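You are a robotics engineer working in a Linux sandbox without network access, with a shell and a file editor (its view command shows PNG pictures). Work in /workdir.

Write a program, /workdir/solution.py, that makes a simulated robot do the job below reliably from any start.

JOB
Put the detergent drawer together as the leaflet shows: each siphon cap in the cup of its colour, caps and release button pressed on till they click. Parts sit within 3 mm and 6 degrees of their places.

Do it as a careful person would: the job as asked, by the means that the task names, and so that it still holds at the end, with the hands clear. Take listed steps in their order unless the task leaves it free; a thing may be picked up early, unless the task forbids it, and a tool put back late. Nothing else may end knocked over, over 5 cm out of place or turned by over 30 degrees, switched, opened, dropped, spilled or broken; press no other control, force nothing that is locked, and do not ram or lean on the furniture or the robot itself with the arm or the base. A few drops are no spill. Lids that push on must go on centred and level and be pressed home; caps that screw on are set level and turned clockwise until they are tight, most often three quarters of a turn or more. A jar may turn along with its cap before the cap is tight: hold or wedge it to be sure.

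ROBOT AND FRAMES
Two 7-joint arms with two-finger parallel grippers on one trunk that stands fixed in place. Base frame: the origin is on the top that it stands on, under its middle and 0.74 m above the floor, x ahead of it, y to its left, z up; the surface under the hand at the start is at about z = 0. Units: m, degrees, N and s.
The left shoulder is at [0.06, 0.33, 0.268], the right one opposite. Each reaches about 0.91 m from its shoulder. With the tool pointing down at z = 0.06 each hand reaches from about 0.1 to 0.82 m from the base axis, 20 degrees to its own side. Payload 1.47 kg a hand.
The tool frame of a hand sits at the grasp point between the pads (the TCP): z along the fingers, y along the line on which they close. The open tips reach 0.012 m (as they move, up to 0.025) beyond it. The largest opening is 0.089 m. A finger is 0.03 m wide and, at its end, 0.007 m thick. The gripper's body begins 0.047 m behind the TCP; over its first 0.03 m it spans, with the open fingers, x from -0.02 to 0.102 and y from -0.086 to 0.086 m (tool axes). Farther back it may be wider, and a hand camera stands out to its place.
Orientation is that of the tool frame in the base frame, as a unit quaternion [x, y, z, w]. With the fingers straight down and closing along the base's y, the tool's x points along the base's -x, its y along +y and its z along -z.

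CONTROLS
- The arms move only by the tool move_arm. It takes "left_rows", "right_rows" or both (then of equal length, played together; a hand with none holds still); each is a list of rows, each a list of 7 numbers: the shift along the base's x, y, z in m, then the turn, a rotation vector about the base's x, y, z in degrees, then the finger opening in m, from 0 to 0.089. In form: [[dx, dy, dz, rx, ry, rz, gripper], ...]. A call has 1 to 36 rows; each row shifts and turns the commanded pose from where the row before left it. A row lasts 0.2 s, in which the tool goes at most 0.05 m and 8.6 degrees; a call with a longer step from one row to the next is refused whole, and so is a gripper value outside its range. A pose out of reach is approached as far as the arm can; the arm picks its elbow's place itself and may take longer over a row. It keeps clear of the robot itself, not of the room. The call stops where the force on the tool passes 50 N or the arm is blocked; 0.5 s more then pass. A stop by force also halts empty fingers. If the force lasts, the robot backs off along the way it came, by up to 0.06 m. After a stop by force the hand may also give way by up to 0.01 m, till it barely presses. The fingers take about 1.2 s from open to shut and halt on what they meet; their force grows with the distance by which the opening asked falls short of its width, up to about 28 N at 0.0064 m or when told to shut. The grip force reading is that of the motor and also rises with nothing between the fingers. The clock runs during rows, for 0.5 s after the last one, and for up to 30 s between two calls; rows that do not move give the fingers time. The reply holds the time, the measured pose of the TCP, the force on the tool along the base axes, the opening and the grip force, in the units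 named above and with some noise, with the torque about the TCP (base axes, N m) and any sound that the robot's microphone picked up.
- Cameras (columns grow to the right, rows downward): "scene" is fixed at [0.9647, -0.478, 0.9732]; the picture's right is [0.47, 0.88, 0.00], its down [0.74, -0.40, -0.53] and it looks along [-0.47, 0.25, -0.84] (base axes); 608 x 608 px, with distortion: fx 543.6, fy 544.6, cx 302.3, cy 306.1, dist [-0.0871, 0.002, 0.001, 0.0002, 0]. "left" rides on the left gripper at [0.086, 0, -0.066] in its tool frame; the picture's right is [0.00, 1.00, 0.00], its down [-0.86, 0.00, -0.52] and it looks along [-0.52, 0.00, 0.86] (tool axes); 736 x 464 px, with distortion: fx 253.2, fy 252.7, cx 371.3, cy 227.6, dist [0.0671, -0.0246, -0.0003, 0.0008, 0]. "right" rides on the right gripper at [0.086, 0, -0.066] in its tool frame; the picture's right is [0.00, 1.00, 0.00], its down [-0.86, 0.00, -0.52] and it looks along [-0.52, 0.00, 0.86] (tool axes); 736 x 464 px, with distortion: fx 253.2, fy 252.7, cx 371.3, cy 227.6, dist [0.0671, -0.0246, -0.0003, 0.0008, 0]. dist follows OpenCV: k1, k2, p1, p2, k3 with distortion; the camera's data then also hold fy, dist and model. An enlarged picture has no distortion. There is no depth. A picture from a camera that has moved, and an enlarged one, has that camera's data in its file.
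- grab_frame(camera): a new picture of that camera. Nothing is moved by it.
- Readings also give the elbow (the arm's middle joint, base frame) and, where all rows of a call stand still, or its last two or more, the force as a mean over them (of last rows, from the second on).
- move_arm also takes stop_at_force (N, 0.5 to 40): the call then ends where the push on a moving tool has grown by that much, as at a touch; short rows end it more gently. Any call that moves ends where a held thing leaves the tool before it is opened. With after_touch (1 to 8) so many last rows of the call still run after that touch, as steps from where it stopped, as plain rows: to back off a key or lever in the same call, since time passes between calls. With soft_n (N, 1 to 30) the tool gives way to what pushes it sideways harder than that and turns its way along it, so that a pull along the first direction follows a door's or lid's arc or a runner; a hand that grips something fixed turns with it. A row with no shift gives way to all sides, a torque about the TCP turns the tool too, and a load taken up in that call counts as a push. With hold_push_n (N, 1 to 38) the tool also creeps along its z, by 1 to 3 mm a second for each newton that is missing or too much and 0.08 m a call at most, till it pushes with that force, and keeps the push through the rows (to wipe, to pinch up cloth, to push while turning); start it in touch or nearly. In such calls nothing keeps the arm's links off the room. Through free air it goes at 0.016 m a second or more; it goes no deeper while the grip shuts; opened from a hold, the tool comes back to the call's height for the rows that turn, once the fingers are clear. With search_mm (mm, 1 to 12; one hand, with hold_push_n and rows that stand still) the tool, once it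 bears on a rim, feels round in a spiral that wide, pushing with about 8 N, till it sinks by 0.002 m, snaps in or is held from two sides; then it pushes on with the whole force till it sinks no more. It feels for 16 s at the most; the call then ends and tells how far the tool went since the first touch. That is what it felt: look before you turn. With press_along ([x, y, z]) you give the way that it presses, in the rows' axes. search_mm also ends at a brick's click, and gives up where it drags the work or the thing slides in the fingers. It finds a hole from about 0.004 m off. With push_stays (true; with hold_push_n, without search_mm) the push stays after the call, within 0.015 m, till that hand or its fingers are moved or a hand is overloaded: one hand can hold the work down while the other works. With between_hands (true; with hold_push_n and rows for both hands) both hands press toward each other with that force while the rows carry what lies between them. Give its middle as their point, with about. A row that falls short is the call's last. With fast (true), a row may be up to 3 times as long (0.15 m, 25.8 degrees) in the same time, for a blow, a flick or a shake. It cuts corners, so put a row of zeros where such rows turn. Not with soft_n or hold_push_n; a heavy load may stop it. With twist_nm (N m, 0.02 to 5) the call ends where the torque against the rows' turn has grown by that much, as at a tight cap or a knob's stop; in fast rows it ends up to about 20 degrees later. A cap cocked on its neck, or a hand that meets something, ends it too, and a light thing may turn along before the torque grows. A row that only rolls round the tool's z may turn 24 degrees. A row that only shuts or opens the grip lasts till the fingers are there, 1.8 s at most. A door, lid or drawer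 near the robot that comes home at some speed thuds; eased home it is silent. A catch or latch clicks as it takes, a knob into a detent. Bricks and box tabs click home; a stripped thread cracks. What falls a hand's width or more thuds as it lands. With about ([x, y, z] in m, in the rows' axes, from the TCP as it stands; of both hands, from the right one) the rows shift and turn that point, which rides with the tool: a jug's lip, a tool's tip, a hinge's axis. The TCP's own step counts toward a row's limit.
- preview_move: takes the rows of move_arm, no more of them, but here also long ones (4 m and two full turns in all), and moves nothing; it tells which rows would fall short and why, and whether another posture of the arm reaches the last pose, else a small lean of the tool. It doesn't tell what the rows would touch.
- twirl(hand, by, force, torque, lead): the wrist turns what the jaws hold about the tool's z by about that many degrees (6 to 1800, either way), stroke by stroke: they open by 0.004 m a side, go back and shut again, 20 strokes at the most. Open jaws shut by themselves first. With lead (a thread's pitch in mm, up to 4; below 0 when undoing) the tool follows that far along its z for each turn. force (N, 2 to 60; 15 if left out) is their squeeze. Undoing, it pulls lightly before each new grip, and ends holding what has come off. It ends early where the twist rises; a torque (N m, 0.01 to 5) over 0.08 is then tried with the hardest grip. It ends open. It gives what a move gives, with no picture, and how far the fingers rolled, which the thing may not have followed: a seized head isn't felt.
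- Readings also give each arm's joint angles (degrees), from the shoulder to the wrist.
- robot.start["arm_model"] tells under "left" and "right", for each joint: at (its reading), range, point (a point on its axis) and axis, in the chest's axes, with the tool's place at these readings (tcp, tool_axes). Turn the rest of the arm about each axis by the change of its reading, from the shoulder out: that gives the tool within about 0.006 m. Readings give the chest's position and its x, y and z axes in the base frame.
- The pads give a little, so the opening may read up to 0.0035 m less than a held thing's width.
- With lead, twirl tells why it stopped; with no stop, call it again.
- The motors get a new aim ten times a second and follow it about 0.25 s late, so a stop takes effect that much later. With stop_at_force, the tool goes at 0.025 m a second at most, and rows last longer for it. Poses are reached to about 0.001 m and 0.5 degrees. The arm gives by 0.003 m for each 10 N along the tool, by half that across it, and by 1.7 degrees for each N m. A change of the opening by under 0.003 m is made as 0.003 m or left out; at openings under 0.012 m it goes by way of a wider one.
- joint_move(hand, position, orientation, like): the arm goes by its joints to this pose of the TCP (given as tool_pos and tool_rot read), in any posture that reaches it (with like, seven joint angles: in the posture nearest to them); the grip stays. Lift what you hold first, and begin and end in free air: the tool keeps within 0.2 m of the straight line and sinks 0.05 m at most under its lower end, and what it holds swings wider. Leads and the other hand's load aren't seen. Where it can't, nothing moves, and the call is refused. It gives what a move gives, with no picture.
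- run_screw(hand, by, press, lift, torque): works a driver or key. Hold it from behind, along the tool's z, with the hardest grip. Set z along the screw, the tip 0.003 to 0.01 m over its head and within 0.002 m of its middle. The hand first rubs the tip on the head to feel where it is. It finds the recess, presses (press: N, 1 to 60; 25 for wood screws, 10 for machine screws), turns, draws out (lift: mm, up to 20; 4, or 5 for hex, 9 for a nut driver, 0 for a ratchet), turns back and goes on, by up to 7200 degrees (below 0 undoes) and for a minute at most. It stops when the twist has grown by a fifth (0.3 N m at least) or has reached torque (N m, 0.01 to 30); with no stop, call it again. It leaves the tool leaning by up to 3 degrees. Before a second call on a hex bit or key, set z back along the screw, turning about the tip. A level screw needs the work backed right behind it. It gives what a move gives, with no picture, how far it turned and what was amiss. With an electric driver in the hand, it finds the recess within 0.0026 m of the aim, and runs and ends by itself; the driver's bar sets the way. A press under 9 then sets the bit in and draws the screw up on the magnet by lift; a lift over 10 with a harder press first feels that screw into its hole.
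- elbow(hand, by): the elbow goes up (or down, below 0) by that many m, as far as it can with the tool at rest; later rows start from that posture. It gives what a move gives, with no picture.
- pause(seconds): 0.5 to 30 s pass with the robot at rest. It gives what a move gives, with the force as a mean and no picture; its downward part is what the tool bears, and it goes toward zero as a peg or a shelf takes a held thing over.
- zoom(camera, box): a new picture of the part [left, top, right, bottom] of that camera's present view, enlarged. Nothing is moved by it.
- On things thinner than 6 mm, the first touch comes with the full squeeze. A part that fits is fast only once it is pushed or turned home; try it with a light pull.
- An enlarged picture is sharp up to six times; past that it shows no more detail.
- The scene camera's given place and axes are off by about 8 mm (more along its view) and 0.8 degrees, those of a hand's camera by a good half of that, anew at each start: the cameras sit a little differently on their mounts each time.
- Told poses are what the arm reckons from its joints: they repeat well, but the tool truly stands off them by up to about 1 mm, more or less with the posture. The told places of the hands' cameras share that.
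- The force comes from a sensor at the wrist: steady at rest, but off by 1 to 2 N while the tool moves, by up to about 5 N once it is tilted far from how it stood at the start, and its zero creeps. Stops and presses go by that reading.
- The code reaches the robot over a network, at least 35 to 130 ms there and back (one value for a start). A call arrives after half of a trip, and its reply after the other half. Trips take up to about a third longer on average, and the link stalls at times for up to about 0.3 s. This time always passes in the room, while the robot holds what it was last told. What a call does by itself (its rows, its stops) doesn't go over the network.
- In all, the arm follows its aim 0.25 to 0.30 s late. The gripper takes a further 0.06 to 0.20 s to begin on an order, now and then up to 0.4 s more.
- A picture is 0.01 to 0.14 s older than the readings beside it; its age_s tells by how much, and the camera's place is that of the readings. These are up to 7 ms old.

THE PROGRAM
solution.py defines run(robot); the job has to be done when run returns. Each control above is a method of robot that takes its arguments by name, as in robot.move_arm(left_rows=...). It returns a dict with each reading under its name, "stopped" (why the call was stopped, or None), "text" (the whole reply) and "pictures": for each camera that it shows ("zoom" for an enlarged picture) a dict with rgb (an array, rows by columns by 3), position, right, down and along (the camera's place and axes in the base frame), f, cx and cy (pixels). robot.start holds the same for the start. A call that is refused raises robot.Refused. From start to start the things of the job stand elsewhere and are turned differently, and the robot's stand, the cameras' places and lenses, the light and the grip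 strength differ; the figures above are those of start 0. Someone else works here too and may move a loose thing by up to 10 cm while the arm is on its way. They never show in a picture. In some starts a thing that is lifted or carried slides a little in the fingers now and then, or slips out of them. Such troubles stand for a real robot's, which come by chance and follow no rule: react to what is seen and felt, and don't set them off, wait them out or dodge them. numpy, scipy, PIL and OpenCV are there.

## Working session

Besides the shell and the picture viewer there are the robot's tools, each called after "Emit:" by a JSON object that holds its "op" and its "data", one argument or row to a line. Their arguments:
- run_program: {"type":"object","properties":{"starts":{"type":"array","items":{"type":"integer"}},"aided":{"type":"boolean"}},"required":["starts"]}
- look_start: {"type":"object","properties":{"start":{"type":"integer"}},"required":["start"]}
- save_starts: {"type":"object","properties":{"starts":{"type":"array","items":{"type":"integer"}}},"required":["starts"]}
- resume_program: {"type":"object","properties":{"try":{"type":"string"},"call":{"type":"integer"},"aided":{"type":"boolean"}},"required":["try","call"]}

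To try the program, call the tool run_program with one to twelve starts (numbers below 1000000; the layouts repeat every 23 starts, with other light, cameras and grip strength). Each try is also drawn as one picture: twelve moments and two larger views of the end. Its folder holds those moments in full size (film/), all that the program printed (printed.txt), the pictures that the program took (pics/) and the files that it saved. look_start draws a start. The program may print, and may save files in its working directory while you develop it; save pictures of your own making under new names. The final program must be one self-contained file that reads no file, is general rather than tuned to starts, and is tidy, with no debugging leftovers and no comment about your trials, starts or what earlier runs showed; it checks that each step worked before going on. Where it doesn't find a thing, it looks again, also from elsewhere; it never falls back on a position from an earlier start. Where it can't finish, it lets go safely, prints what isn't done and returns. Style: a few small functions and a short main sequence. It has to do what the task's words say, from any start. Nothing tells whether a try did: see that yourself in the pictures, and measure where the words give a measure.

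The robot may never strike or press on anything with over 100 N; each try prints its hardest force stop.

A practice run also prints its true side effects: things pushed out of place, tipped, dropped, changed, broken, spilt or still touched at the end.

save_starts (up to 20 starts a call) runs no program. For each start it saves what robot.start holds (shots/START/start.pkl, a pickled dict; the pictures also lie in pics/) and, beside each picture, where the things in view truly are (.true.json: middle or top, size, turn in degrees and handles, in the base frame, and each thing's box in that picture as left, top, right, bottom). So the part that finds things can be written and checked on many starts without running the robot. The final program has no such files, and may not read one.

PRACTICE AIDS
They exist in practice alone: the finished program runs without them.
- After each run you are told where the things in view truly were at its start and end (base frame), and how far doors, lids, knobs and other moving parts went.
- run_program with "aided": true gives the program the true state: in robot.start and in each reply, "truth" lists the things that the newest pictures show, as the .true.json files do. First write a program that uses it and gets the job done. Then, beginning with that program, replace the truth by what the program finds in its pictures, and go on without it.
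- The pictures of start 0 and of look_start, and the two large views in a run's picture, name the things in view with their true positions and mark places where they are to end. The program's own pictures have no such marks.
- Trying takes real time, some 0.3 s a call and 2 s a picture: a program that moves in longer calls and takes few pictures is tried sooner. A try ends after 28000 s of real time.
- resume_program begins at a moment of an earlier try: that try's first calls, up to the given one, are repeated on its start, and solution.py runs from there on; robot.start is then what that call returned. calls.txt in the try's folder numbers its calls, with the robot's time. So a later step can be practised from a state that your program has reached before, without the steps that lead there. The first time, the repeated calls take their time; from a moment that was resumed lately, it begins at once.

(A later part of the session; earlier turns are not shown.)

```bash
cd /workdir; cat src/a_base.py src/b_robot.py
```

```text
"""Puts the detergent drawer together as its leaflet shows. Lengths are in mm, angles in degrees.

Each part is found by fitting a model of its edges to the hand camera's pictures. A grasp is planned that suits
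both where the part lies and where it belongs, with a set-down between if need be. The part is lined up in the
hand against the drawer, lowered by feel, and checked by sight.
"""
import contextlib
import itertools
import time
from collections import namedtuple

import cv2
import numpy as np
from scipy.optimize import least_squares
from scipy.spatial import ConvexHull
from scipy.spatial.transform import Rotation

# ---------------------------------------------------------------- geometry

X, Y, Z = np.eye(3)
CORNERS = np.array(list(itertools.product((-1, 1), repeat=3)))
inv = np.linalg.inv
chance = np.random.default_rng(0)


class Setback(Exception):
    """A step did not work."""


class NoWay(Setback):
    """The arm finds no way to a posture."""


class OutOfReach(Setback):
    """The working arm does not reach a part where it lies."""


def persist(step, tries=3):
    """Does a step again after a setback, till the tries are used up."""
    for _ in range(tries - 1):
        try:
            return step()
        except Setback as setback:
            print(setback)
    return step()


def norm(v):
    return np.sqrt((v * v).sum(-1))


def unit(v):
    return v / np.maximum(norm(v), 1e-9)[..., None]


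def pose(place=(0, 0, 0), turn=(0, 0, 0)):
    """4 x 4 matrices from places and rotation vectors."""
    place, turn = np.broadcast_arrays(np.asarray(place, float), np.asarray(turn, float))
    T = np.zeros(place.shape[:-1] + (4, 4))
    T[..., :3, :3] = Rotation.from_rotvec(np.radians(turn).reshape(-1, 3)).as_matrix().reshape(place.shape + (3,))
    T[..., :3, 3], T[..., 3, 3] = place, 1
    return T


def spins(step, axis=Z):
    return pose(turn=np.arange(0, 360, step)[:, None] * axis)


def raised(T, height):
    return pose(np.multiply.outer(height, Z)) @ T


def carry(T, points):
    return np.atleast_2d(points) @ T[..., :3, :3].swapaxes(-1, -2) + T[..., None, :3, 3]


def difference(A, B):
    """The shift and the turn, in the base's axes, that take pose A to pose B."""
    R = B[..., :3, :3] @ A[..., :3, :3].swapaxes(-1, -2)
    turn = np.degrees(Rotation.from_matrix(R.reshape(-1, 3, 3)).as_rotvec()).reshape(R.shape[:-1])
    return B[..., :3, 3] - A[..., :3, 3], turn


def moved(T, shift, turn, about):
    """Pose T turned about a point and shifted, in the base's axes."""
    return pose(about + shift, turn) @ pose(-about) @ T


def as_boxes(rows):
    """Rows of (x0, x1, y0, y1, z0, z1) as rows of (middle, half size)."""
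    ends = np.array([row[:6] for row in rows], float).reshape(-1, 3, 2)
    return np.stack([ends.mean(2), np.ptp(ends, axis=2) / 2], 1)


def corners(boxes):
    return (boxes[:, :1] + boxes[:, 1:] * CORNERS).reshape(-1, 3)


def bounds(points):
    return as_boxes([np.c_[points.min(0), points.max(0)].ravel()])


def lowest(T, boxes):
    return carry(T, corners(boxes))[..., 2].min(-1)


def box_gap(boxes, T, others):
    """How far the boxes, placed by each pose T, stay from the other boxes at least."""
    own = T[:, :3, :3].swapaxes(1, 2)
    crossed = unit(np.cross(own[:, :, None], np.eye(3)).reshape(-1, 9, 3) + 1e-6)
    axes = np.concatenate([own, np.broadcast_to(np.eye(3), own.shape), crossed], 1).swapaxes(1, 2)
    apart = abs((carry(T, boxes[:, 0]) @ axes)[:, :, None] - (others[:, 0] @ axes)[:, None])
    return (apart - (boxes[:, 1] @ abs(own @ axes))[:, :, None] - (others[:, 1] @ abs(axes))[:, None]).max(3).min((1, 2))


def ball_gap(points, radii, boxes):
    """How far each set of balls stays from the boxes."""
    return np.min([(norm(np.maximum(abs(points - middle) - half, 0)) - radii).min(-1) for middle, half in boxes], 0)


def hidden(points, eye, boxes):
    """Which points have one of the boxes between them and the eye."""
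    slope = 1 / (eye - points + 1e-9)[:, None]
    middle, half = (boxes[:, 0] - points[:, None]) * slope, (boxes[:, 1] - .45) * abs(slope)
    enter, leave = (middle - half).max(2), (middle + half).min(2)
    return (enter < leave) & (leave > 0) & (enter < 1)


# ---------------------------------------------------------------- the things

def box_edges(boxes, bevels):
    """Points along the boxes' edges, as rows of (point, stretch of edge, normal, normal, radius, box number)."""
    for number, ((middle, half), bevel) in enumerate(zip(boxes, bevels)):
        for axis, i, j in itertools.product(range(3), (-1, 1), (-1, 1)):
            along, u, v = np.roll(np.eye(3), -axis, 0)
            count = int(np.clip(half[axis] / 2, 1, 25))
            for t in (np.arange(count) + .5) / count * 2 - 1:
                point = middle + (half - bevel) * (t * along + i * u + j * v)
                beside = point + (bevel + .4 * np.array([[1, -1], [-1, 1], [1, 1]])) @ [i * u, j * v]
                if not (abs(beside[:, None] - boxes[:, 0]) < boxes[:, 1]).all(2).any():
                    yield [*point, *along * 2 * half / count, *i * u, *j * v, bevel, number]


def round_edges(x, y, outline):
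    """The same for the rims and flanks of a turned shape, whose outline is a list of (radius, z)."""
    steps = unit(np.diff(outline, axis=0))
    for (radius, z), before, after in zip(outline[1:], steps, steps[1:]):
        if before[0] * after[1] > before[1] * after[0]:
            for out in spins(15)[:, :3, 0]:
                yield [*[x, y, z] + radius * out, *np.cross(Z, out) * radius / 3, *before[1] * out - before[0] * Z,
                       *after[1] * out - after[0] * Z, 0, -1]
    for (radius, low), (upper, high) in zip(outline, outline[1:]):
        if radius == upper:
            for z, i, j in itertools.product(np.arange(low + 1.5, high, 3), (-1, 1), (-1, 1)):
                yield [x, y, z, *3 * Z, *i * X, *j * Y, radius, -2]


class Thing:
    """A shape of bevelled boxes and turned pieces.

    T is its pose when last seen, and its riders move with it. A thing that is astray may lie in any way.
    """

    def __init__(self, name, colour, boxes=(), rounds=(), symmetry=360):
        self.name, self.colour = name, colour
        self.T, self.known, self.astray, self.riders = None, False, False, []
        self.twins = spins(symmetry)
        shafts = [(x, y, r, low, top) for x, y, outline in rounds
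                  for (r, low), (upper, _), (_, top) in zip(outline, outline[1:], outline[2:]) if r == upper and top > low]
        self.boxes, self.cores = (as_boxes([*boxes, *[(x - k * r, x + k * r, y - k * r, y + k * r, low, top)
                                                      for x, y, r, low, top in shafts]]) for k in (1, .7))
        self.solids = [corners(box[None]) for box in self.boxes[:len(boxes)]]
        self.solids += [np.vstack([r * spins(30)[:, :3, 0] + [x, y, z] for z in (low, high)]) for x, y, r, low, high in shafts]
        self.edges = np.array([*box_edges(self.boxes[:len(boxes)], [box[6] for box in boxes]),
                               *[row for shape in rounds for row in round_edges(*shape)]])
        self.outer = bounds(corners(self.boxes))
        self.middle, self.radius = self.outer[0, 0], norm(self.outer[0, 1])
        self.weight = np.average(self.boxes[:, 0], 0, self.boxes[:, 1].prod(1))
        self.rests = self.stable_rests()

    def stable_rests(self):
        """The different poses in which the thing can stay on a table, upright first."""
        planes = ConvexHull(corners(self.boxes)).equations
        rests = []
        for *down, offset in sorted(planes.tolist(), key=lambda plane: (round(plane[2], 3), plane[0])):
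            rest = pose(-offset * Z, np.degrees(Rotation.align_vectors([-Z], [down])[0].as_rotvec()))
            height = carry(rest, self.weight)[0, 2]
            foot = self.weight + height * (np.array(down) + .13 * spins(45)[:, :3, 0] @ rest[:3, :3])
            known = any((self.twins[:, :3, :3] @ down @ -other[2, :3]).max() > .999 for other in rests)
            if (foot @ planes[:, :3].T + planes[:, 3]).max() < .01 and not known:
                rests.append(rest)
        return rests

    def centre(self, T=None):
        return carry(self.T if T is None else T, self.middle)[..., 0, :]

    def seen_at(self, T):
        for rider in self.riders:
            rider.T = T @ inv(self.T) @ rider.T
        self.T, self.known = T, True

    def twin(self, T, near):
        """Of the poses that are the same as T by symmetry, the one most like near."""
        options = T @ self.twins
        return options[(options[:, :3, :3] * near[:3, :3]).sum((1, 2)).argmax()]

    def flips(self, T):
        """Pose T, and the thing turned end for end in that place."""
        return T @ pose(self.middle, [0 * Z, 180 * X, 180 * Y, 180 * Z][:4 if len(self.twins) == 1 else 2]) @ pose(-self.middle)

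    def apart(self, A, B):
        """How far the thing's corners lie apart in two poses."""
        return norm(carry(A - self.twin(B, A), corners(self.outer))).max()

    def edges_facing(self, eyes, rows=slice(None)):
        """For eyes in the thing's frame: its edge points, their normals, which are outline, and which face the eye."""
        points, tangents, first, second = self.edges[rows, :12].reshape(-1, 4, 3).swapaxes(0, 1)
        radius, number = self.edges[rows, 12:].T
        rays = unit(points - eyes)
        facing = (first * rays).sum(-1), (second * rays).sum(-1)
        outline = facing[0] * facing[1] < 0
        across = unit(np.cross(tangents, rays))
        across *= np.sign((across * (first + second)).sum(-1))[..., None]
        normals = np.where(outline[..., None], across, unit(first + second))
        return points + radius[:, None] * normals, normals, outline, outline | (np.maximum(*facing) < -.1) & (number > -2) & (radius < 2)

    def edges_seen(self, T, eye):
        """At pose T: the edge points that show from the eye, their tangents and normals, and which are outline."""
        eye = carry(inv(T), eye)[0]
        points, normals, outline, shown = self.edges_facing(eye)
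        shown &= ~(hidden(points + .2 * normals, eye, self.cores) & (self.edges[:, 13:] != np.arange(len(self.cores)))).any(1)
        return carry(T, points[shown]), self.edges[shown, 3:6] @ T[:3, :3].T, normals[shown] @ T[:3, :3].T, outline[shown]


class Part(Thing):
    """A thing to be fitted.

    seat is its place in the frame of its host, entry how high over the seat it first meets the host, and drop how
    high over the seat it may be let go. Each handle is a closing axis, a box by which the part can be held, and a cost.
    """

    def __init__(self, name, colour, host, seat, entry, drop, handles, clicks=False, **shape):
        super().__init__(name, colour, **shape)
        self.host, self.seat, self.entry, self.drop, self.handles, self.clicks = host, seat, entry, drop, handles, clicks
        self.stands = list(self.rests)

    def home(self):
        return self.host.T @ self.seat

    def falls(self):
        """The ways in which the part stays balanced or topples when let go at a tilt, as poses from first to last."""
        for frame in pose(turn=[0 * Z, 90 * Z, 90 * Y]):
            turns = pose(turn=np.arange(-180, 540)[:, None] * X) @ frame @ pose(-self.weight)
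            heights = -lowest(turns, self.boxes)
            rolled = pose(np.c_[0 * heights, -np.radians(heights.cumsum()), heights]) @ turns
            crests = np.flatnonzero(np.diff(np.sign(np.diff(heights))) < 0) + 1
            for start in range(180, 540, 15):
                before, after = crests[crests <= start].max(), crests[crests > start].min()
                end = before + heights[before:after].argmin()
                if end == start or before + 8 < start < after - 8:
                    yield rolled[np.linspace(start, end, 6).astype(int)]


def tray(x, y, height, floor):
    return [(-x, 3 - x, -y, y, 0, height, .5), (x - 3, x, -y, y, 0, height, .5), (3 - x, x - 3, -y, 3 - y, 0, height, .5),
            (3 - x, x - 3, y - 3, y, 0, height, .5), (3 - x, x - 3, 3 - y, y - 3, 0, floor, .5)]


def post(radius, low, high):
    return [(radius, low), (radius, high - 1), (radius - 1, high)]


def make_drawer():
    boxes = tray(100, 60, 46, 4) + [(x - 1.5, x + 1.5, 9, 57, 4, 16, .5) for x in (54, -6, -90)]
    for s in (-1, 1):
        boxes += [(91 * end, 97 * end, 2.4 * s, 5.4 * s, 4, 46, .5) for end in (-1, 1)]
        boxes += [(40 + 2.4 * s, 40 + 5.4 * s, -57, -51, 4, 46, .5), (40 + 2.4 * s, 40 + 5.4 * s, -51, -8, 4, 14, .5),
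                  (-104, -100, 36 * s - 3, 36 * s + 3, 0, 42, .5), (-107, -104, 36 * s - 7, 36 * s + 7, 0, 42, .5)]
    drawer = Thing('drawer', 'white', boxes, [(76, 31, post(9, 4, 26) + post(4, 26, 38) + [(0, 38)])])
    del drawer.rests[1:]
    return drawer


def make_block():
    rails = [(-60, 60, y + 2.4 * s, y + 9 * s, 8, 20, .5) for y in (-22, 22) for s in (-1, 1)]
    return Thing('block', 'table', [(-75, 75, -36, 36, 0, 8, .5), *rails], symmetry=180)


def make_plate(name, colour, drawer, seat, x, height, tab, top):
    boxes = [(-x, x, -2, 2, 0, height, .5), (-tab, tab, -2, 2, height, top, .5)]
    handles = [(0, boxes[1], 0), (1, (-tab, tab, -2, 2, 0, top), 4), (2, (-tab, tab, -2, 2, 0, top), 3)] + [(0, boxes[0], 2)] * (x < 40)
    part = Part(name, colour, drawer, seat, 42, 12, handles, boxes=boxes, symmetry=180)
    part.rests.insert(0, pose(8 * Z))
    return part


def make_cup(name, colour, drawer, seat, x, stem):
    handles = [(0, (s * x, s * (x - 3), -16, 16, 14, 32), 0) for s in (-1, 1)] + [(1, (stem - 4, stem + 4, -4, 4, 8, 25), 0)]
    handles += [(axis, (-x, x, -26.5, 26.5, 0, 32), 1) for axis in (0, 1)]
    shape = dict(boxes=tray(x, 26.5, 32, 3), rounds=[(stem, 0, post(4, 3, 26) + [(0, 26)])])
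    return Part(name, colour, drawer, seat, 56, 9, handles, **shape)


def make_cap(name, colour, host, seat, radius, length, entry):
    outline = [(4.3, 3), (4.3, .9), (5.2, 0), (radius, 0), (radius, length - 1.5), (radius - 1.5, length), (0, length)]
    handles = [(1, (-4, 4, -radius, radius, length - 20, length - 1.5), 0), (1, (-4, 4, -radius, radius, 0, 20), 3),
               (2, (-6, 6, -6, 6, 0, length), 4)]
    return Part(name, colour, host, seat, entry, 9, handles, clicks=True, rounds=[(0, 0, outline)], symmetry=1)


def make_cover(drawer):
    boxes = [(-70, 70, -26.5, 26.5, 0, 4, 0), (1, 7, -18, 18, 4, 18, 1.3)]
    holes = [(x, 0, [(r + 1, 4), (r, 4), (r, 0), (r + 1, 0)]) for x, r in ((-54, 8.7), (-22, 14.8), (28, 11.8), (55, 8.7))]
    handles = [(0, boxes[1], 0), (1, boxes[1], 3)] + [(1, (x - 20, x + 20, -26.5, 26.5, 0, 4), 3) for x in (-50, 0, 50)]
    return Part('cover', 'white', drawer, pose([-18, 29.5, 36]), 24, 6, handles, boxes=boxes, rounds=holes)


def make_front(drawer):
    boxes = [(-12, 0, -70, 70, 0, 58, 2.5), (-19, -12, -40, 40, 42, 50, 1)]
    for y in (-36, 36):
        boxes += [(0, 7, y + 3.6 * s, y + 10.4 * s, 0, 42, 0) for s in (-1, 1)] + [(0, 7, y - 10.4, y + 10.4, 42, 45, 0)]
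< truncated lines 322-396 >
...ows[:, 0].astype(int), rows[:, 4]
        self.middles = (rows[:, 1:4] - np.cumsum([0 * Z, *JOINT_OFFSETS], 0)[self.link]) * [1, mirror, 1]

    def frames(self, q):
        """The frames of the shoulder, the seven links and the tool."""
        q = np.radians(np.atleast_2d(q)) * self.signs
        cos, sin = np.cos(q)[..., None], np.sin(q)[..., None]
        F = np.empty((len(q), 9, 4, 4))
        F[:, 0] = np.eye(4)
        F[:, 0, :3, 3] = self.base + 268 * Z
        for k in range(7):
            A, B = F[:, k], F[:, k + 1]
            i, j = (2, 0) if k % 2 else (0, 1)
            B[:] = A
            B[:, :3, 3] += A[:, :3, :3] @ JOINT_OFFSETS[k]
            B[..., i], B[..., j] = A[..., i] * cos[:, k] + A[..., j] * sin[:, k], A[..., j] * cos[:, k] - A[..., i] * sin[:, k]
        F[:, 8] = F[:, 7] @ FLANGE
        return F

    def balls(self, F):
        return carry(F[:, self.link], self.middles[:, None])[:, :, 0]

    def solve(self, T, q, rounds):
        """Postures near q for the tool poses T, and whether they get there within the joints' ranges."""
        for _ in range(rounds):
            F = self.frames(q)
            axes = np.stack([F[:, k + 1, :3, 2 - k % 2] for k in range(7)], 1) * self.signs[:, None]
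            J = np.concatenate([np.cross(axes, F[:, 8:, :3, 3] - F[:, 1:8, :3, 3]), 300 * axes], 2)
            shift, turn = difference(F[:, 8], T)
            error = np.c_[shift, 300 * np.radians(turn)]
            step = np.degrees(J @ np.linalg.solve(J.swapaxes(1, 2) @ J + 100 * np.eye(6), error[..., None]))[..., 0]
            q = q + step / np.maximum(1, abs(step).max(1, keepdims=True) / 30)
            q[:, :6] = np.clip(q[:, :6], JOINT_LOW[:6], JOINT_HIGH[:6])
        return q, norm(error) < 3

    def postures(self, T, now):
        """Several postures, with the elbow swung and the wrist turned over, for each tool pose."""
        out = T[:, :3, 3] - self.base
        bearing = np.degrees(np.arctan2(out[:, 1], out[:, 0])) * self.signs[0]
        q = np.array([now, *SEEDS]) + np.zeros((len(T), 1, 1))
        q[:, 1:, 0] += bearing[:, None]
        q, T = q.reshape(-1, 7), np.repeat(T, q.shape[1], 0)
        R = self.frames(q)[:, 8, :3, :3].swapaxes(1, 2) @ T[:, :3, :3]
        q[:, 6] += np.degrees(np.arctan2(R[:, 1, 0] - R[:, 0, 1], R[:, 0, 0] + R[:, 1, 1])) * self.signs[6]
        q, reached = self.solve(T, q, 14)
        q[:, 6] = (q[:, 6] + 180) % 360 - 180
        return q, reached


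class Arm(Skeleton):
    """One arm of the robot. T is its tool's pose; load is the part in its fingers, and grip that part's pose there."""

    def __init__(self, robot, side):
        super().__init__(side)
        self.robot, self.side = robot, side
        self.bias, self.mount, self.cast = np.zeros(3), np.eye(4), np.zeros(2)
        self.opening, self.load, self.grip, self.held = 89, None, None, 0
        self.other, self.room, self.barred = None, [], []
        lens = robot.start['pictures'][side]
        self.lens = lens['f'], np.array([lens['cx'], lens['cy']]), np.array(lens['rgb'].shape[1::-1])
        self.read(robot.start)

    def read(self, reply):
        self.told = 1000 * np.array(reply[f'{self.side}_tool_pos'])
        self.T = pose(self.told + self.bias, np.degrees(Rotation.from_quat(reply[f'{self.side}_tool_rot']).as_rotvec()))
        self.q = np.array(reply[f'{self.side}_joint angles'])
        self.width = 1000 * reply[f'{self.side}_gripper_width']
        text = reply.get('text', '')
        self.stopped = reply.get('stopped') or ('out of reach' if 'out of reach' in text else None)
        self.clicked = 'click' in text or 'snap' in text
        if self.load:
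            self.load.T = self.T @ self.grip
            if self.width < self.held / 2:
                self.load.known, self.load.astray, self.load = False, True, None
                raise Setback('it has slipped out of the fingers')

    def rows(self, shift, turn, count):
        return {f'{self.side}_rows': [[*map(float, shift / count / 1000), *map(float, turn / count), float(self.opening) / 1000]] * count}

    def move(self, target, speed=150, **options):
        """Moves the tool straight to a pose, at a speed in mm a second. Tells whether it went without a stop."""
        shift, turn = difference(self.T, target)
        count = int(max(norm(shift) / speed * 5, norm(turn) / 7)) + 1
        calls = (count + 35) // 36
        for _ in range(calls):
            self.read(self.robot.move_arm(**self.rows(shift / calls, turn / calls, -(-count // calls)), **options))
            if self.stopped:
                break
        return not self.stopped

    def can_dip(self, target):
        """Whether the robot itself agrees to a straight move to a pose and back."""
        shift, turn = difference(self.T, target)
        (key, there), = self.rows(shift, turn, 10).items()
        return 'fall short' not in self.robot.preview_move(**{key: there + self.rows(-shift, -turn, 10)[key]})['text']

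    def wiggle(self, size, push):
        """Bears down lightly while the tool circles sideways and rocks about the vertical."""
        phase = np.arange(13) * np.pi / 3
        swell = size * np.minimum(1, 3 * np.sin(phase / 4))
        path = swell[:, None] * np.c_[np.cos(phase), np.sin(phase), np.zeros((13, 3)), .5 * np.sin(1.5 * phase)]
        rows = [[*step[:3] / 1000, *step[3:], self.opening / 1000] for step in np.diff(path, axis=0)]
        self.read(self.robot.move_arm(**{f'{self.side}_rows': np.array(rows).tolist()}, hold_push_n=push, press_along=[0, 0, -1]))

    def open_to(self, opening):
        self.opening = min(89, opening)
        self.move(self.T)

    def boxes(self):
        """The room that the hand and its load take up."""
        hand = hand_boxes(self.width, self.width)
        return np.vstack([hand, bounds(carry(self.grip, corners(self.load.outer)))]) if self.load else hand

    def solids(self, margin):
        """The arm as convex solids, to be left out of pictures."""
        ball = 1.2 * unit(np.vstack([CORNERS, np.eye(3), -np.eye(3)]))
        hand = hand_boxes(self.width, self.width) + [0 * Z, [margin] * 3]
        return [middle + (radius + 6) * ball for *middle, radius in [*self.own_balls(), *MAST_BALLS]] + \
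               [carry(self.T, corners(box[None])) for box in hand]

    def own_balls(self):
        return np.c_[self.balls(self.frames(self.q))[0], self.radii]

    def fixed_balls(self):
        """The mast, and the other arm with a berth round its moving links."""
        hand = np.c_[carry(self.other.T, np.array([[0, 0, -30], [40, 0, -100]])), [120, 105]]
        return np.vstack([MAST_BALLS, self.other.own_balls() + np.outer(self.link > 1, [0, 0, 0, 28]), hand])

    def gaps(self, q, boxes):
        """By how much the arm and the hand's boxes keep more than their safe distances: from the robot, then from the room."""
        F, fixed = self.frames(q), self.fixed_balls()
        tool, balls, radii, link = F[:, 8], self.balls(F), self.radii, self.link
        moving = balls[:, link > 1], radii[link > 1]

        def between(these, their_radii, those, those_radii):
            squares = (these ** 2).sum(-1)[..., None] + (those ** 2).sum(-1)[..., None, :] - 2 * these @ those.swapaxes(-1, -2)
            return (np.sqrt(abs(squares)) - their_radii[:, None] - those_radii).min((1, 2))

        near_hand = np.concatenate([balls[:, link < 4], np.broadcast_to(fixed[:, :3], (len(F), len(fixed), 3))], 1)
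        gaps = [between(*moving, fixed[:, :3], fixed[:, 3]) - 22,
                between(balls[:, link > 4], radii[link > 4], balls[:, link < 3], radii[link < 3]) - 8,
                ball_gap(carry(inv(tool), near_hand), np.r_[radii[link < 4], fixed[:, 3]], boxes) - 16,
                (moving[0][..., 2] - moving[1]).min(1) - 70]
        for T, solid in self.room:
            gaps += [ball_gap(carry(inv(T), moving[0]), moving[1], solid) - 20, box_gap(boxes, inv(T) @ tool, solid) - 6]
        return np.array(gaps)

    def clearance(self, q, boxes):
        return self.gaps(q, boxes).min(0)

    def reach(self, T, boxes, rise=0):
        """For each tool pose the best posture, at least rise above it, from which the tool can come straight down; and its cost."""
        rise = np.maximum(rise, HEADROOM - lowest(T, boxes))
        tops, reached = self.postures(raised(T, rise), self.q)
        each = len(tops) // len(T)
        way = abs(tops - self.q)
        cost = np.where(reached, way.max(1) / 250 + (way[:, 4] / 130) ** 2 + (tops[:, 2] / 120) ** 2 + 6 * (tops[:, 5] < 0), np.inf)
        cost += self.barred_cost(tops)
        q = tops.copy()
        for share in (1, .66, .33, 0) if rise.any() else (1,):
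            live = np.flatnonzero(np.isfinite(cost))
            if len(live):
                q[live], reached = self.solve(raised(T, rise * share)[live // each], q[live], 1 if share == 1 else 3)
                slack = np.minimum(q[live] - JOINT_LOW, JOINT_HIGH - q[live]).min(1)
                slack = np.minimum(slack, abs(q[live, 5]) - 10)
                gap = self.clearance(q[live], boxes)
                strain = .4 * np.exp(-abs(slack) / 6) + .5 * np.exp(-abs(gap) / 15) + (abs(q - tops)[live].max(1) / 70) ** 2
                cost[live] += np.where(reached & (slack > 2) & (gap > 0), strain, np.inf)
        best = cost.reshape(-1, each).argmin(1) + each * np.arange(len(T))
        return tops[best], cost[best]

    def shortfall(self, starts, ends, steps):
        """By how much each straight way through the joints comes too near to something, or too low or high."""
        boxes = self.boxes()
        shares = np.linspace(0, 1, steps + 1)[1:, None, None]
        q = (starts + shares * (ends - starts)).reshape(-1, 7)
        height = lowest(self.frames(q)[:, 8], boxes)
        first, last = self.gaps(np.vstack([self.q, ends[-1]]), boxes).T
        least = np.minimum(first, last.clip(0, 18 * (np.arange(len(last)) > 3))) - 2
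        gaps = [*self.gaps(q, boxes) - least[:, None], height - HEADROOM + 15, 600 - height]
        return -np.min(gaps, 0).reshape(steps, -1).min(0, initial=0)

    def route(self, goal):
        """Postures that lead to the goal round all obstacles, or none."""
        def legs(rows):
            vias = np.clip(rows.reshape(-1, 2, 7), JOINT_LOW + 5, JOINT_HIGH - 5)
            ways = np.concatenate([np.tile(self.q, (len(vias), 1, 1)), vias, np.tile(goal, (len(vias), 1, 1))], 1)
            return ways[:, :-1].reshape(-1, 7), ways[:, 1:].reshape(-1, 7)

        def score(rows, stage):
            starts, ends = legs(rows)
            return -(norm(ends - starts) + 10 * self.shortfall(starts, ends, 4 + 2 * stage)).reshape(-1, 3).sum(1)

        if not self.shortfall(self.q, goal[None], 40)[0]:
            return [goal]
        for spread in (10, 20, 30, 45):
            first = np.linspace(self.q, goal, 4)[1:3].ravel() + chance.normal(size=(200, 14)) * spread * chance.uniform(.2, 1.5, (200, 1))
            starts, ends = legs(anneal(score, first, [np.eye(14) * spread * k for k in (.7, .5, .35, .25, .15)], 80))
            if self.shortfall(starts, ends, 30).max() < 3:
                skips = self.shortfall(starts[:2], ends[1:], 40)
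                return list(np.delete(ends, skips.argmin(), 0) if skips.min() == 0 else ends)
        return []

    def stride(self, goal):
        """Goes some way straight through the joints toward a posture. Tells whether it is there, and whether the robot balked at it.

        Strides are kept short for the joints that twist the arm, as the robot may take another posture after a long one.
        """
        longest, balked = 1 / np.ceil(abs(goal - self.q)[[2, 4, 5]].max() / 50 + .01), False
        for share in longest / 2 ** np.arange(4):
            way = np.linspace(self.q, self.q + share * (goal - self.q), 9)
            tools = self.frames(way)[:, 8]
            places = tools[:, :3, 3]
            if norm(places - np.linspace(places[0], places[-1], 9)).max() < 130 and places[:, 2].min() > places[[0, -1], 2].min() - 30:
                try:
                    self.read(self.robot.joint_move(hand=self.side, position=((places[-1] - self.bias) / 1000).tolist(), like=way[-1].tolist(),
                                                    orientation=Rotation.from_matrix(tools[-1, :3, :3]).as_quat().tolist()))
                    break
                except self.robot.Refused:
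                    balked |= share == 1
        else:
            self.move(tools[-1])
        if self.stopped:
            raise Setback(self.stopped)
        strayed = abs(self.q - way[-1]).max() > 25
        return share == 1 and not (strayed and self.clearance(self.q, self.boxes())[0] < 0), balked or strayed

    def follow(self, goal):
        """Goes straight through the joints to a posture. Tells whether it got there."""
        balks = 0
        for _ in range(12):
            there, balked = (True, False) if abs(goal - self.q).max() < 1.5 else self.stride(goal)
            balks += balked
            if there or balks > 2 or self.shortfall(self.q, goal[None], 20)[0] > 7:
                break
        return there

    def bar(self, posture):
        """Shuns a posture from now on."""
        self.barred.append(self.balls(self.frames(posture)))

    def barred_cost(self, q):
        return sum(6 * (norm(self.balls(self.frames(q)) - balls).max(1) < 80) for balls in self.barred)

    def rise(self):
        """Lifts the hand and its load over all loose things: straight up, or else slanting away from the arm's foot."""
        for slant in (0, 15, 30, 50):
            height = HEADROOM - lowest(self.T, self.boxes())
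            away = slant * unit((self.T[:3, 3] - self.base) * [1, 1, 0])
            if height < 4 or self.move(pose(away) @ raised(self.T, height), 70):
                return
            if self.stopped != 'out of reach':
                break
        raise Setback(self.stopped)

    def spread_fingers(self):
        """Opens the empty fingers out of the camera's way, if they have the room."""
        if not self.load and self.width < 80 and self.clearance(self.q, hand_boxes(89, 89))[0] > -3:
            self.open_to(89)

    def withdraw(self):
        self.rise()
        self.spread_fingers()

    def travel(self, goal):
        """Goes to a posture. One to which there is no way is shunned from then on."""
        self.rise()
        for _ in range(2):
            way = self.route(goal)
            if way and all(self.follow(posture) for posture in way):
                return time.sleep(.3)
        self.bar(goal)
        raise NoWay('no way there')

    def travel_to_best(self, postures, cost):
        """Goes to the cheapest of the postures to which there is a way."""
        for _ in range(3 if np.isfinite(cost.min()) else 0):
            with contextlib.suppress(NoWay):
                return self.travel(postures[cost.argmin()])
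            cost = cost + self.barred_cost(postures)
        raise NoWay('no way there')
```

```bash
cd /workdir; sed -n 315,338p src/a_base.py; sed -n 1,62p src/b_robot.py; cat src/f_job.py
```

```text
    return Part('cover', 'white', drawer, pose([-18, 29.5, 36]), 24, 6, handles, boxes=boxes, rounds=holes)


def make_front(drawer):
    boxes = [(-12, 0, -70, 70, 0, 58, 2.5), (-19, -12, -40, 40, 42, 50, 1)]
    for y in (-36, 36):
        boxes += [(0, 7, y + 3.6 * s, y + 10.4 * s, 0, 42, 0) for s in (-1, 1)] + [(0, 7, y - 10.4, y + 10.4, 42, 45, 0)]
    handles = [(0, (-19, 0, -16, 16, 42, 50), 0)] + [(0, (-12, 0, y - 16, y + 16, 40, 56), 0) for y in (-52, 0, 52)]
    handles += [(1, boxes[1], 2), (2, (-10, -2, -16, 16, 0, 58), 2)] + [(1, (0, 7, y - 10.4, y + 10.4, 15, 45), 2) for y in (-36, 36)]
    return Part('front', 'white', drawer, pose([-107.4, 0, .5]), 46, 8, handles, boxes=boxes)


def make_parts(drawer):
    """The parts in the leaflet's order."""
    blue = make_cup('blue cup', 'blue', drawer, pose([-48, 29.5, 4]), 40, -24)
    green = make_cup('green cup', 'green', drawer, pose([24, 29.5, 4]), 28, 13)
    return [make_plate('divider', 'white', drawer, pose([0, 0, 4]), 96.5, 42, 16, 56),
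            make_plate('flap', 'orange', drawer, pose([40, -29.5, 4], 90 * Z), 27, 38, 12, 54),
            blue, green,
            make_cap('blue cap', 'blue', blue, pose([-24, 0, 4]), 8, 44, 22),
            make_cap('green cap', 'green', green, pose([13, 0, 4]), 8, 44, 22),
            make_cover(drawer),
            make_cap('button', 'red', drawer, pose([76, 31, 26]), 9, 26, 13),
            make_front(drawer)]


# ---------------------------------------------------------------- the robot's shape

JOINT_OFFSETS = np.array([[0, 0, 0], [0, 0, 0], [0, 0, 293], [52.5, 0, 0], [-77.5, 0, 342.5], [0, 0, 0], [-76, 0, 97]])
JOINT_LOW = np.array([-172, -113, -172, 0, -172, -92, -172])
JOINT_HIGH = np.array([172, 115, 172, 177, 172, 175, 172])
SEEDS = [[swing, -10, -swing, 60, 0, 70, 0] for swing in (0, -35, 35, -70, 70)] + \
        [[s * swing, -30, -s * swing, 140, s * (190 - swing), -65, 0] for swing in (45, 75) for s in (-1, 1)]
FLANGE = pose(150 * Z, 180 * Z)
CAMERA = pose([86.3, 0, -65.9], -31.13 * Y) @ pose(turn=90 * Z)
DOWN = pose(turn=180 * Y)
HEADROOM = 90
# The right arm stretched upward, from its shoulder: link, radius and the points along the link's middle.
LINKS = [(0, 63, [(0, 0, -300)]), (0, 47, [(0, 0, -268), (0, 0, -120)]), (1, 47, [(0, 0, -100), (0, -15, 0)]),
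         (2, 45, [(0, 20, 0), (0, 70, 0), (0, 70, 105), (0, 0, 110), (0, 0, 190)]), (3, 45, [(0, 0, 190), (52, 15, 293)]),
         (4, 43, [(52, 0, 293), (52, -60, 293), (-15, -45, 370), (-25, 0, 390), (-25, 0, 480)]),
         (5, 38, [(-25, 0, 480), (-25, -65, 570), (-25, -65, 635)]),
         (6, 40, [(-25, -40, 635), (-25, 0, 635), (-101, 0, 635), (-101, 0, 720)]), (6, 38, [(-55, 0, 660)])]
MAST = [(50, [(0, 0, 0), (0, 0, 40)]), (30, [(-85, 0, 80), (60, 0, 85)]), (26, [(0, 0, 90), (-230, 0, 900)])]
HAND = as_boxes([(-20, 30, -52, 52, -155, -47), (-38, 38, -38, 38, -190, -135), (-57, -20, -20, 20, -120, -82),
                 (30, 92, -15, 15, -112, -66), (92, 109, -15, 15, -100, -82)])


def beads(radius, path):
    """Balls along a path, as rows of (x, y, z, radius)."""
    path = np.array(path, float)
    points = [np.linspace(a, b, int(norm(b - a) // 45) + 1, endpoint=False) for a, b in zip(path, path[1:])]
    return [[*point, radius] for point in np.vstack([*points, path[-1]])]


MAST_BALLS = np.array([ball for radius, path in MAST for ball in beads(radius, path)])


def fingertip(opening):
    """How far the fingers reach beyond the tool's point."""
    return np.sqrt(55 ** 2 - (opening / 2 - 8.5) ** 2) - 29.7


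def hand_boxes(least, most):
    """The room that the hand takes up, in the tool's frame, while it opens from least to most."""
    near, far = least / 2, most / 2
    tip = fingertip(np.clip(17, least, most))
    finger = [(16, near + .6, far + 7, tip - 42, tip), (8, near + 1, far + 14, tip - 42, tip - 8),
              (13, near + 1, far + 24, tip - 60, tip - 34), (13, near + 10, far + 38, tip - 75, tip - 48),
              (13, near + 20, far + 50, tip - 85, tip - 58)]
    return np.vstack([as_boxes([(-x, x, s * a, s * b, low, high) for x, a, b, low, high in finger for s in (-1, 1)]), HAND])


class Skeleton:
    """The kinematics of one arm; all methods take many postures at once."""

    def __init__(self, side):
        mirror = -1 if side == 'left' else 1
        self.base = np.array([60, -330 * mirror, 0])
        self.signs = np.array([mirror, 1, mirror, 1, mirror, 1, mirror])
        rows = np.array([[link, *ball] for link, radius, path in LINKS for ball in beads(radius, path)])
        self.link, self.radii = rows[:, 0].astype(int), rows[:, 4]
        self.middles = (rows[:, 1:4] - np.cumsum([0 * Z, *JOINT_OFFSETS], 0)[self.link]) * [1, mirror, 1]

    def frames(self, q):
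        """The frames of the shoulder, the seven links and the tool."""


# ---------------------------------------------------------------- handling

TOUCH = 5
IN_PLACE = 2.5


def approach(bench, planner):
    """Brings the hand over the part and makes sure of the part's pose. Returns the grasp's number and the tool's pose."""
    arm, part = bench.arm, planner.part
    for _ in range(6):
        planner.look_ahead()
        cost, number, tool = planner.best_pick(part.T)
        if np.isinf(cost):
            if planner.daring:
                break
            planner.dare()
            continue
        width, planned = planner.grasps.width[number], part.T
        postures, cost = planner.reach(tool[None], hand_boxes(width, min(89, width + PLAY)))
        if np.isfinite(cost[0]):
            if arm.clearance(postures, arm.boxes())[0] < 5:
                arm.open_to(width + PLAY)
            arm.travel(postures[0])
            stayed = bench.look(part)
            if part.apart(planned, part.T) > 4:
                continue
            if not stayed:
                arm.travel(postures[0])
            tool = part.twin(part.T, planned) @ inv(planned) @ tool
            if arm.can_dip(tool):
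                return number, tool
            arm.bar(postures[0])
        planner.shun(number, 3)
    if planner.roomy:
        raise OutOfReach('it is out of reach')
    part.known, part.astray = False, True
    raise Setback('the fingers have no room to take it')


def pick_up(bench, planner):
    """Takes the part and lifts it."""
    arm, part = bench.arm, planner.part
    number, tool = approach(bench, planner)
    width, grip = planner.grasps.width[number], inv(planner.grasps.tool[number])
    part.T = before = tool @ grip
    planner.shun(number, .2)
    fingers = carry(tool, corners(hand_boxes(width, min(89, width + PLAY))[:2]))
    clear = carry(part.T, corners(part.outer))[:, 2].max() - fingers[:, 2].min() + 8
    arm.opening = min(89, width + PLAY)
    arm.move(raised(tool, clear), 50)
    if not bench.track(part, [2 * UNMOVED, ON_TABLE * .6]) or part.apart(before, part.T) > 4:
        part.known = False
        planner.shun(number, .5)
        raise Setback('it is not where it was')
    tool = part.twin(part.T, before) @ inv(grip)
    if norm(difference(arm.T, tool)[0][:2]) > 1.2 or abs(arm.width - arm.opening) > 1.5:
        arm.move(raised(tool, clear))
    part.known, part.astray = False, True
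    if not arm.move(tool, 20, stop_at_force=TOUCH) and norm(difference(arm.T, tool)[0]) > 2:
        raise Setback('the hand met something on its way down')
    arm.open_to(0)
    if not -4 < arm.width - width < 2.5 or arm.width < .6:
        raise Setback('the fingers missed it')
    arm.load, arm.grip, arm.held = part, grip, arm.width
    part.known, part.astray = True, False
    arm.rise()
    bench.track_load()


def let_go(arm):
    """Opens the fingers a little and draws them straight up."""
    arm.load = None
    if arm.opening < 80:
        arm.open_to(arm.width + PLAY)
    arm.withdraw()


def set_down(bench, planner):
    """Puts the held part on a free place, so that it can be taken anew."""
    arm, part = bench.arm, planner.part
    posture, target, last = planner.best_set_down()
    arm.travel(posture)
    for height in (12, 3):
        part.known = bench.track_load()
        height = height if part.known else 40
        if not arm.move(raised(part.twin(target, part.T) @ inv(arm.grip), height), 80, stop_at_force=8):
            break
    arm.move(raised(arm.T, -3 - height), 4 + height / 4, stop_at_force=2)
    part.T = part.twin(last, part.T)
    if not part.known or part.apart(target, last) > 1:
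        part.known, part.astray = False, True
    let_go(arm)


def line_up(bench, part, offset):
    """Holds the part at an offset from its seat, by sight of both."""
    arm = bench.arm
    for _ in range(4):
        bench.track_drawer()
        view = bench.view_of(part, *[part.host] * (part.host is not bench.drawer))
        if part.host is not bench.drawer:
            bench.track(part.host, [SNUG], view)
        if not bench.track_load(view):
            return False
        target = pose(offset) @ part.twin(part.home(), part.T)
        off = part.apart(part.T, target)
        if off > .5:
            arm.move(target @ inv(arm.grip), 80)
        if off < 3:
            return True


def lower(arm, depth):
    """Lowers the held part by feel, and wiggles it where it catches. Tells whether it went down by depth."""
    goal = arm.T[2, 3] - depth
    for size in (1, 1.5, 2, None):
        arm.move(raised(arm.T, goal - arm.T[2, 3]), 6, stop_at_force=2.5)
        if arm.T[2, 3] < goal + 2.5 or not size:
            return arm.T[2, 3] < goal + 4
        arm.wiggle(size, 2.5)
        arm.move(raised(arm.T, 1.5))


def insert(bench, part, posture, height):
    """Lowers the held part into its seat and lets go there. Tells whether it went in.

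    Later attempts aim a little nearer to the camera and farther from it, as that is what the camera tells least well.
    """
    arm, height = bench.arm, max(height, 6 * part.clicks)
    arm.travel(posture)
    for aside in (0, 2, -2):
        if not line_up(bench, part, aside * unit(arm.T[:3, 0] * [1, 1, 0]) + (part.entry + 4) * Z):
            break
        above = arm.T[2, 3]
        down = lower(arm, part.entry + 4 - height)
        bench.track_load()
        if down and over_seat(part):
            let_go(arm)
            return True
        arm.move(raised(arm.T, above - arm.T[2, 3]), 40)
    return False


def over_seat(part):
    """Whether the part stands about straight in the mouth of its seat, or deeper."""
    home = part.twin(part.home(), part.T)
    shift = part.centre() - part.centre(home)
    return norm(shift[:2]) < 4 and shift[2] < part.entry and norm(difference(home, part.T)[1]) < 7


def press(arm, part, tool, posture):
    """Presses the part home with the shut fingertips. Tells whether it clicked, or was felt at the right height."""
    above = max(0, part.T[2, 3] - part.home()[2, 3]) + 6
    arm.open_to(0)
    arm.travel(posture)
    arm.move(raised(tool, above), 40)
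    for force in (25, 40, None) if part.clicks else (10,):
        arm.move(raised(arm.T, tool[2, 3] - 20 - arm.T[2, 3]), 8, **{'stop_at_force': force} if force else {})
        if arm.clicked:
            break
    home = arm.clicked or abs(arm.T[2, 3] - tool[2, 3]) < 2
    arm.withdraw()
    return home


def look_at_seat(bench, part):
    """Measures the drawer and a part that should be in its seat. Tells whether the part was seen."""
    bench.track_drawer()
    tries = [(part.twin(part.home(), part.T), SNUG, 0), (part.T, LOOSE, 1), (part.T, ASKEW, 1)]
    found = best_fit(bench.view_of(part, margin=12), part, tries, bench.others(part))
    if found.quality > SEEN:
        part.seen_at(found.T)
    return found.quality > SEEN


def settle(bench, planner):
    """Makes sure that a part over its seat is home: by sight, and by pressing if it has to click or is in doubt."""
    part = planner.part
    seen = look_at_seat(bench, part)
    if not seen or part.clicks or part.apart(part.T, part.home()) > IN_PLACE:
        pressing = over_seat(part) and planner.best_press()
        if not (pressing and press(bench.arm, part, *pressing)):
            part.known, part.astray = seen and not pressing, True
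            return False
        part.T = part.twin(part.home(), part.T)
    bench.drawer.riders.append(part)
    return True


def fetch(bench, planner):
    """Has the other arm move the part to where the working arm can take it."""
    try:
        bench.change_arms()
        if (bench.arm.mount == np.eye(4)).all():
            bench.calibrate()
        pick_up(bench, planner)
        set_down(bench, planner)
    finally:
        put_away(bench.arm)
        bench.change_arms()


def fit_part(bench, part):
    """Works on one part till it is seen in its seat."""
    arm, planner = bench.arm, Planner(bench, part)
    for _ in range(16):
        try:
            bench.find([bench.drawer] if part.astray or arm.load else [bench.drawer, part])
            if not (part.known or arm.load):
                bench.find_stray(part)
            if not arm.load and over_seat(part) and settle(bench, planner):
                return
            if not arm.load:
                try:
                    pick_up(bench, planner)
                except OutOfReach:
                    fetch(bench, planner)
                    continue
            number = planner.held()
            direct = planner.direct[number] < planner.onward[number] + .5
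            seating = direct and planner.best_seating()
            if not (seating and insert(bench, part, *seating)):
                planner.shun(number, 2 * direct)
                set_down(bench, planner)
        except (Setback, bench.robot.Refused) as setback:
            print(f'{part.name}: {setback}')
            recover(arm)
    raise Setback(f'the {part.name} could not be fitted')


def recover(arm):
    """Gets the hand clear after a setback."""
    with contextlib.suppress(Setback):
        if arm.load:
            return arm.rise()
    with contextlib.suppress(Setback):
        if not arm.load:
            let_go(arm)


def put_away(arm):
    """Lowers whatever the hand still holds till it rests on something, and lets go."""
    with contextlib.suppress(Setback):
        if arm.load:
            arm.move(raised(arm.T, -arm.T[2, 3]), 12, stop_at_force=3)
            arm.load.known, arm.load = False, None
    recover(arm)


def run(robot):
    bench = Bench(robot)
    try:
        bench.take_stock()
        for part in bench.parts:
            fit_part(bench, part)
    except (Setback, robot.Refused) as setback:
        print(f'{setback}; not done:', ', '.join(part.name for part in bench.parts if part not in bench.drawer.riders))
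    put_away(bench.arm)
```

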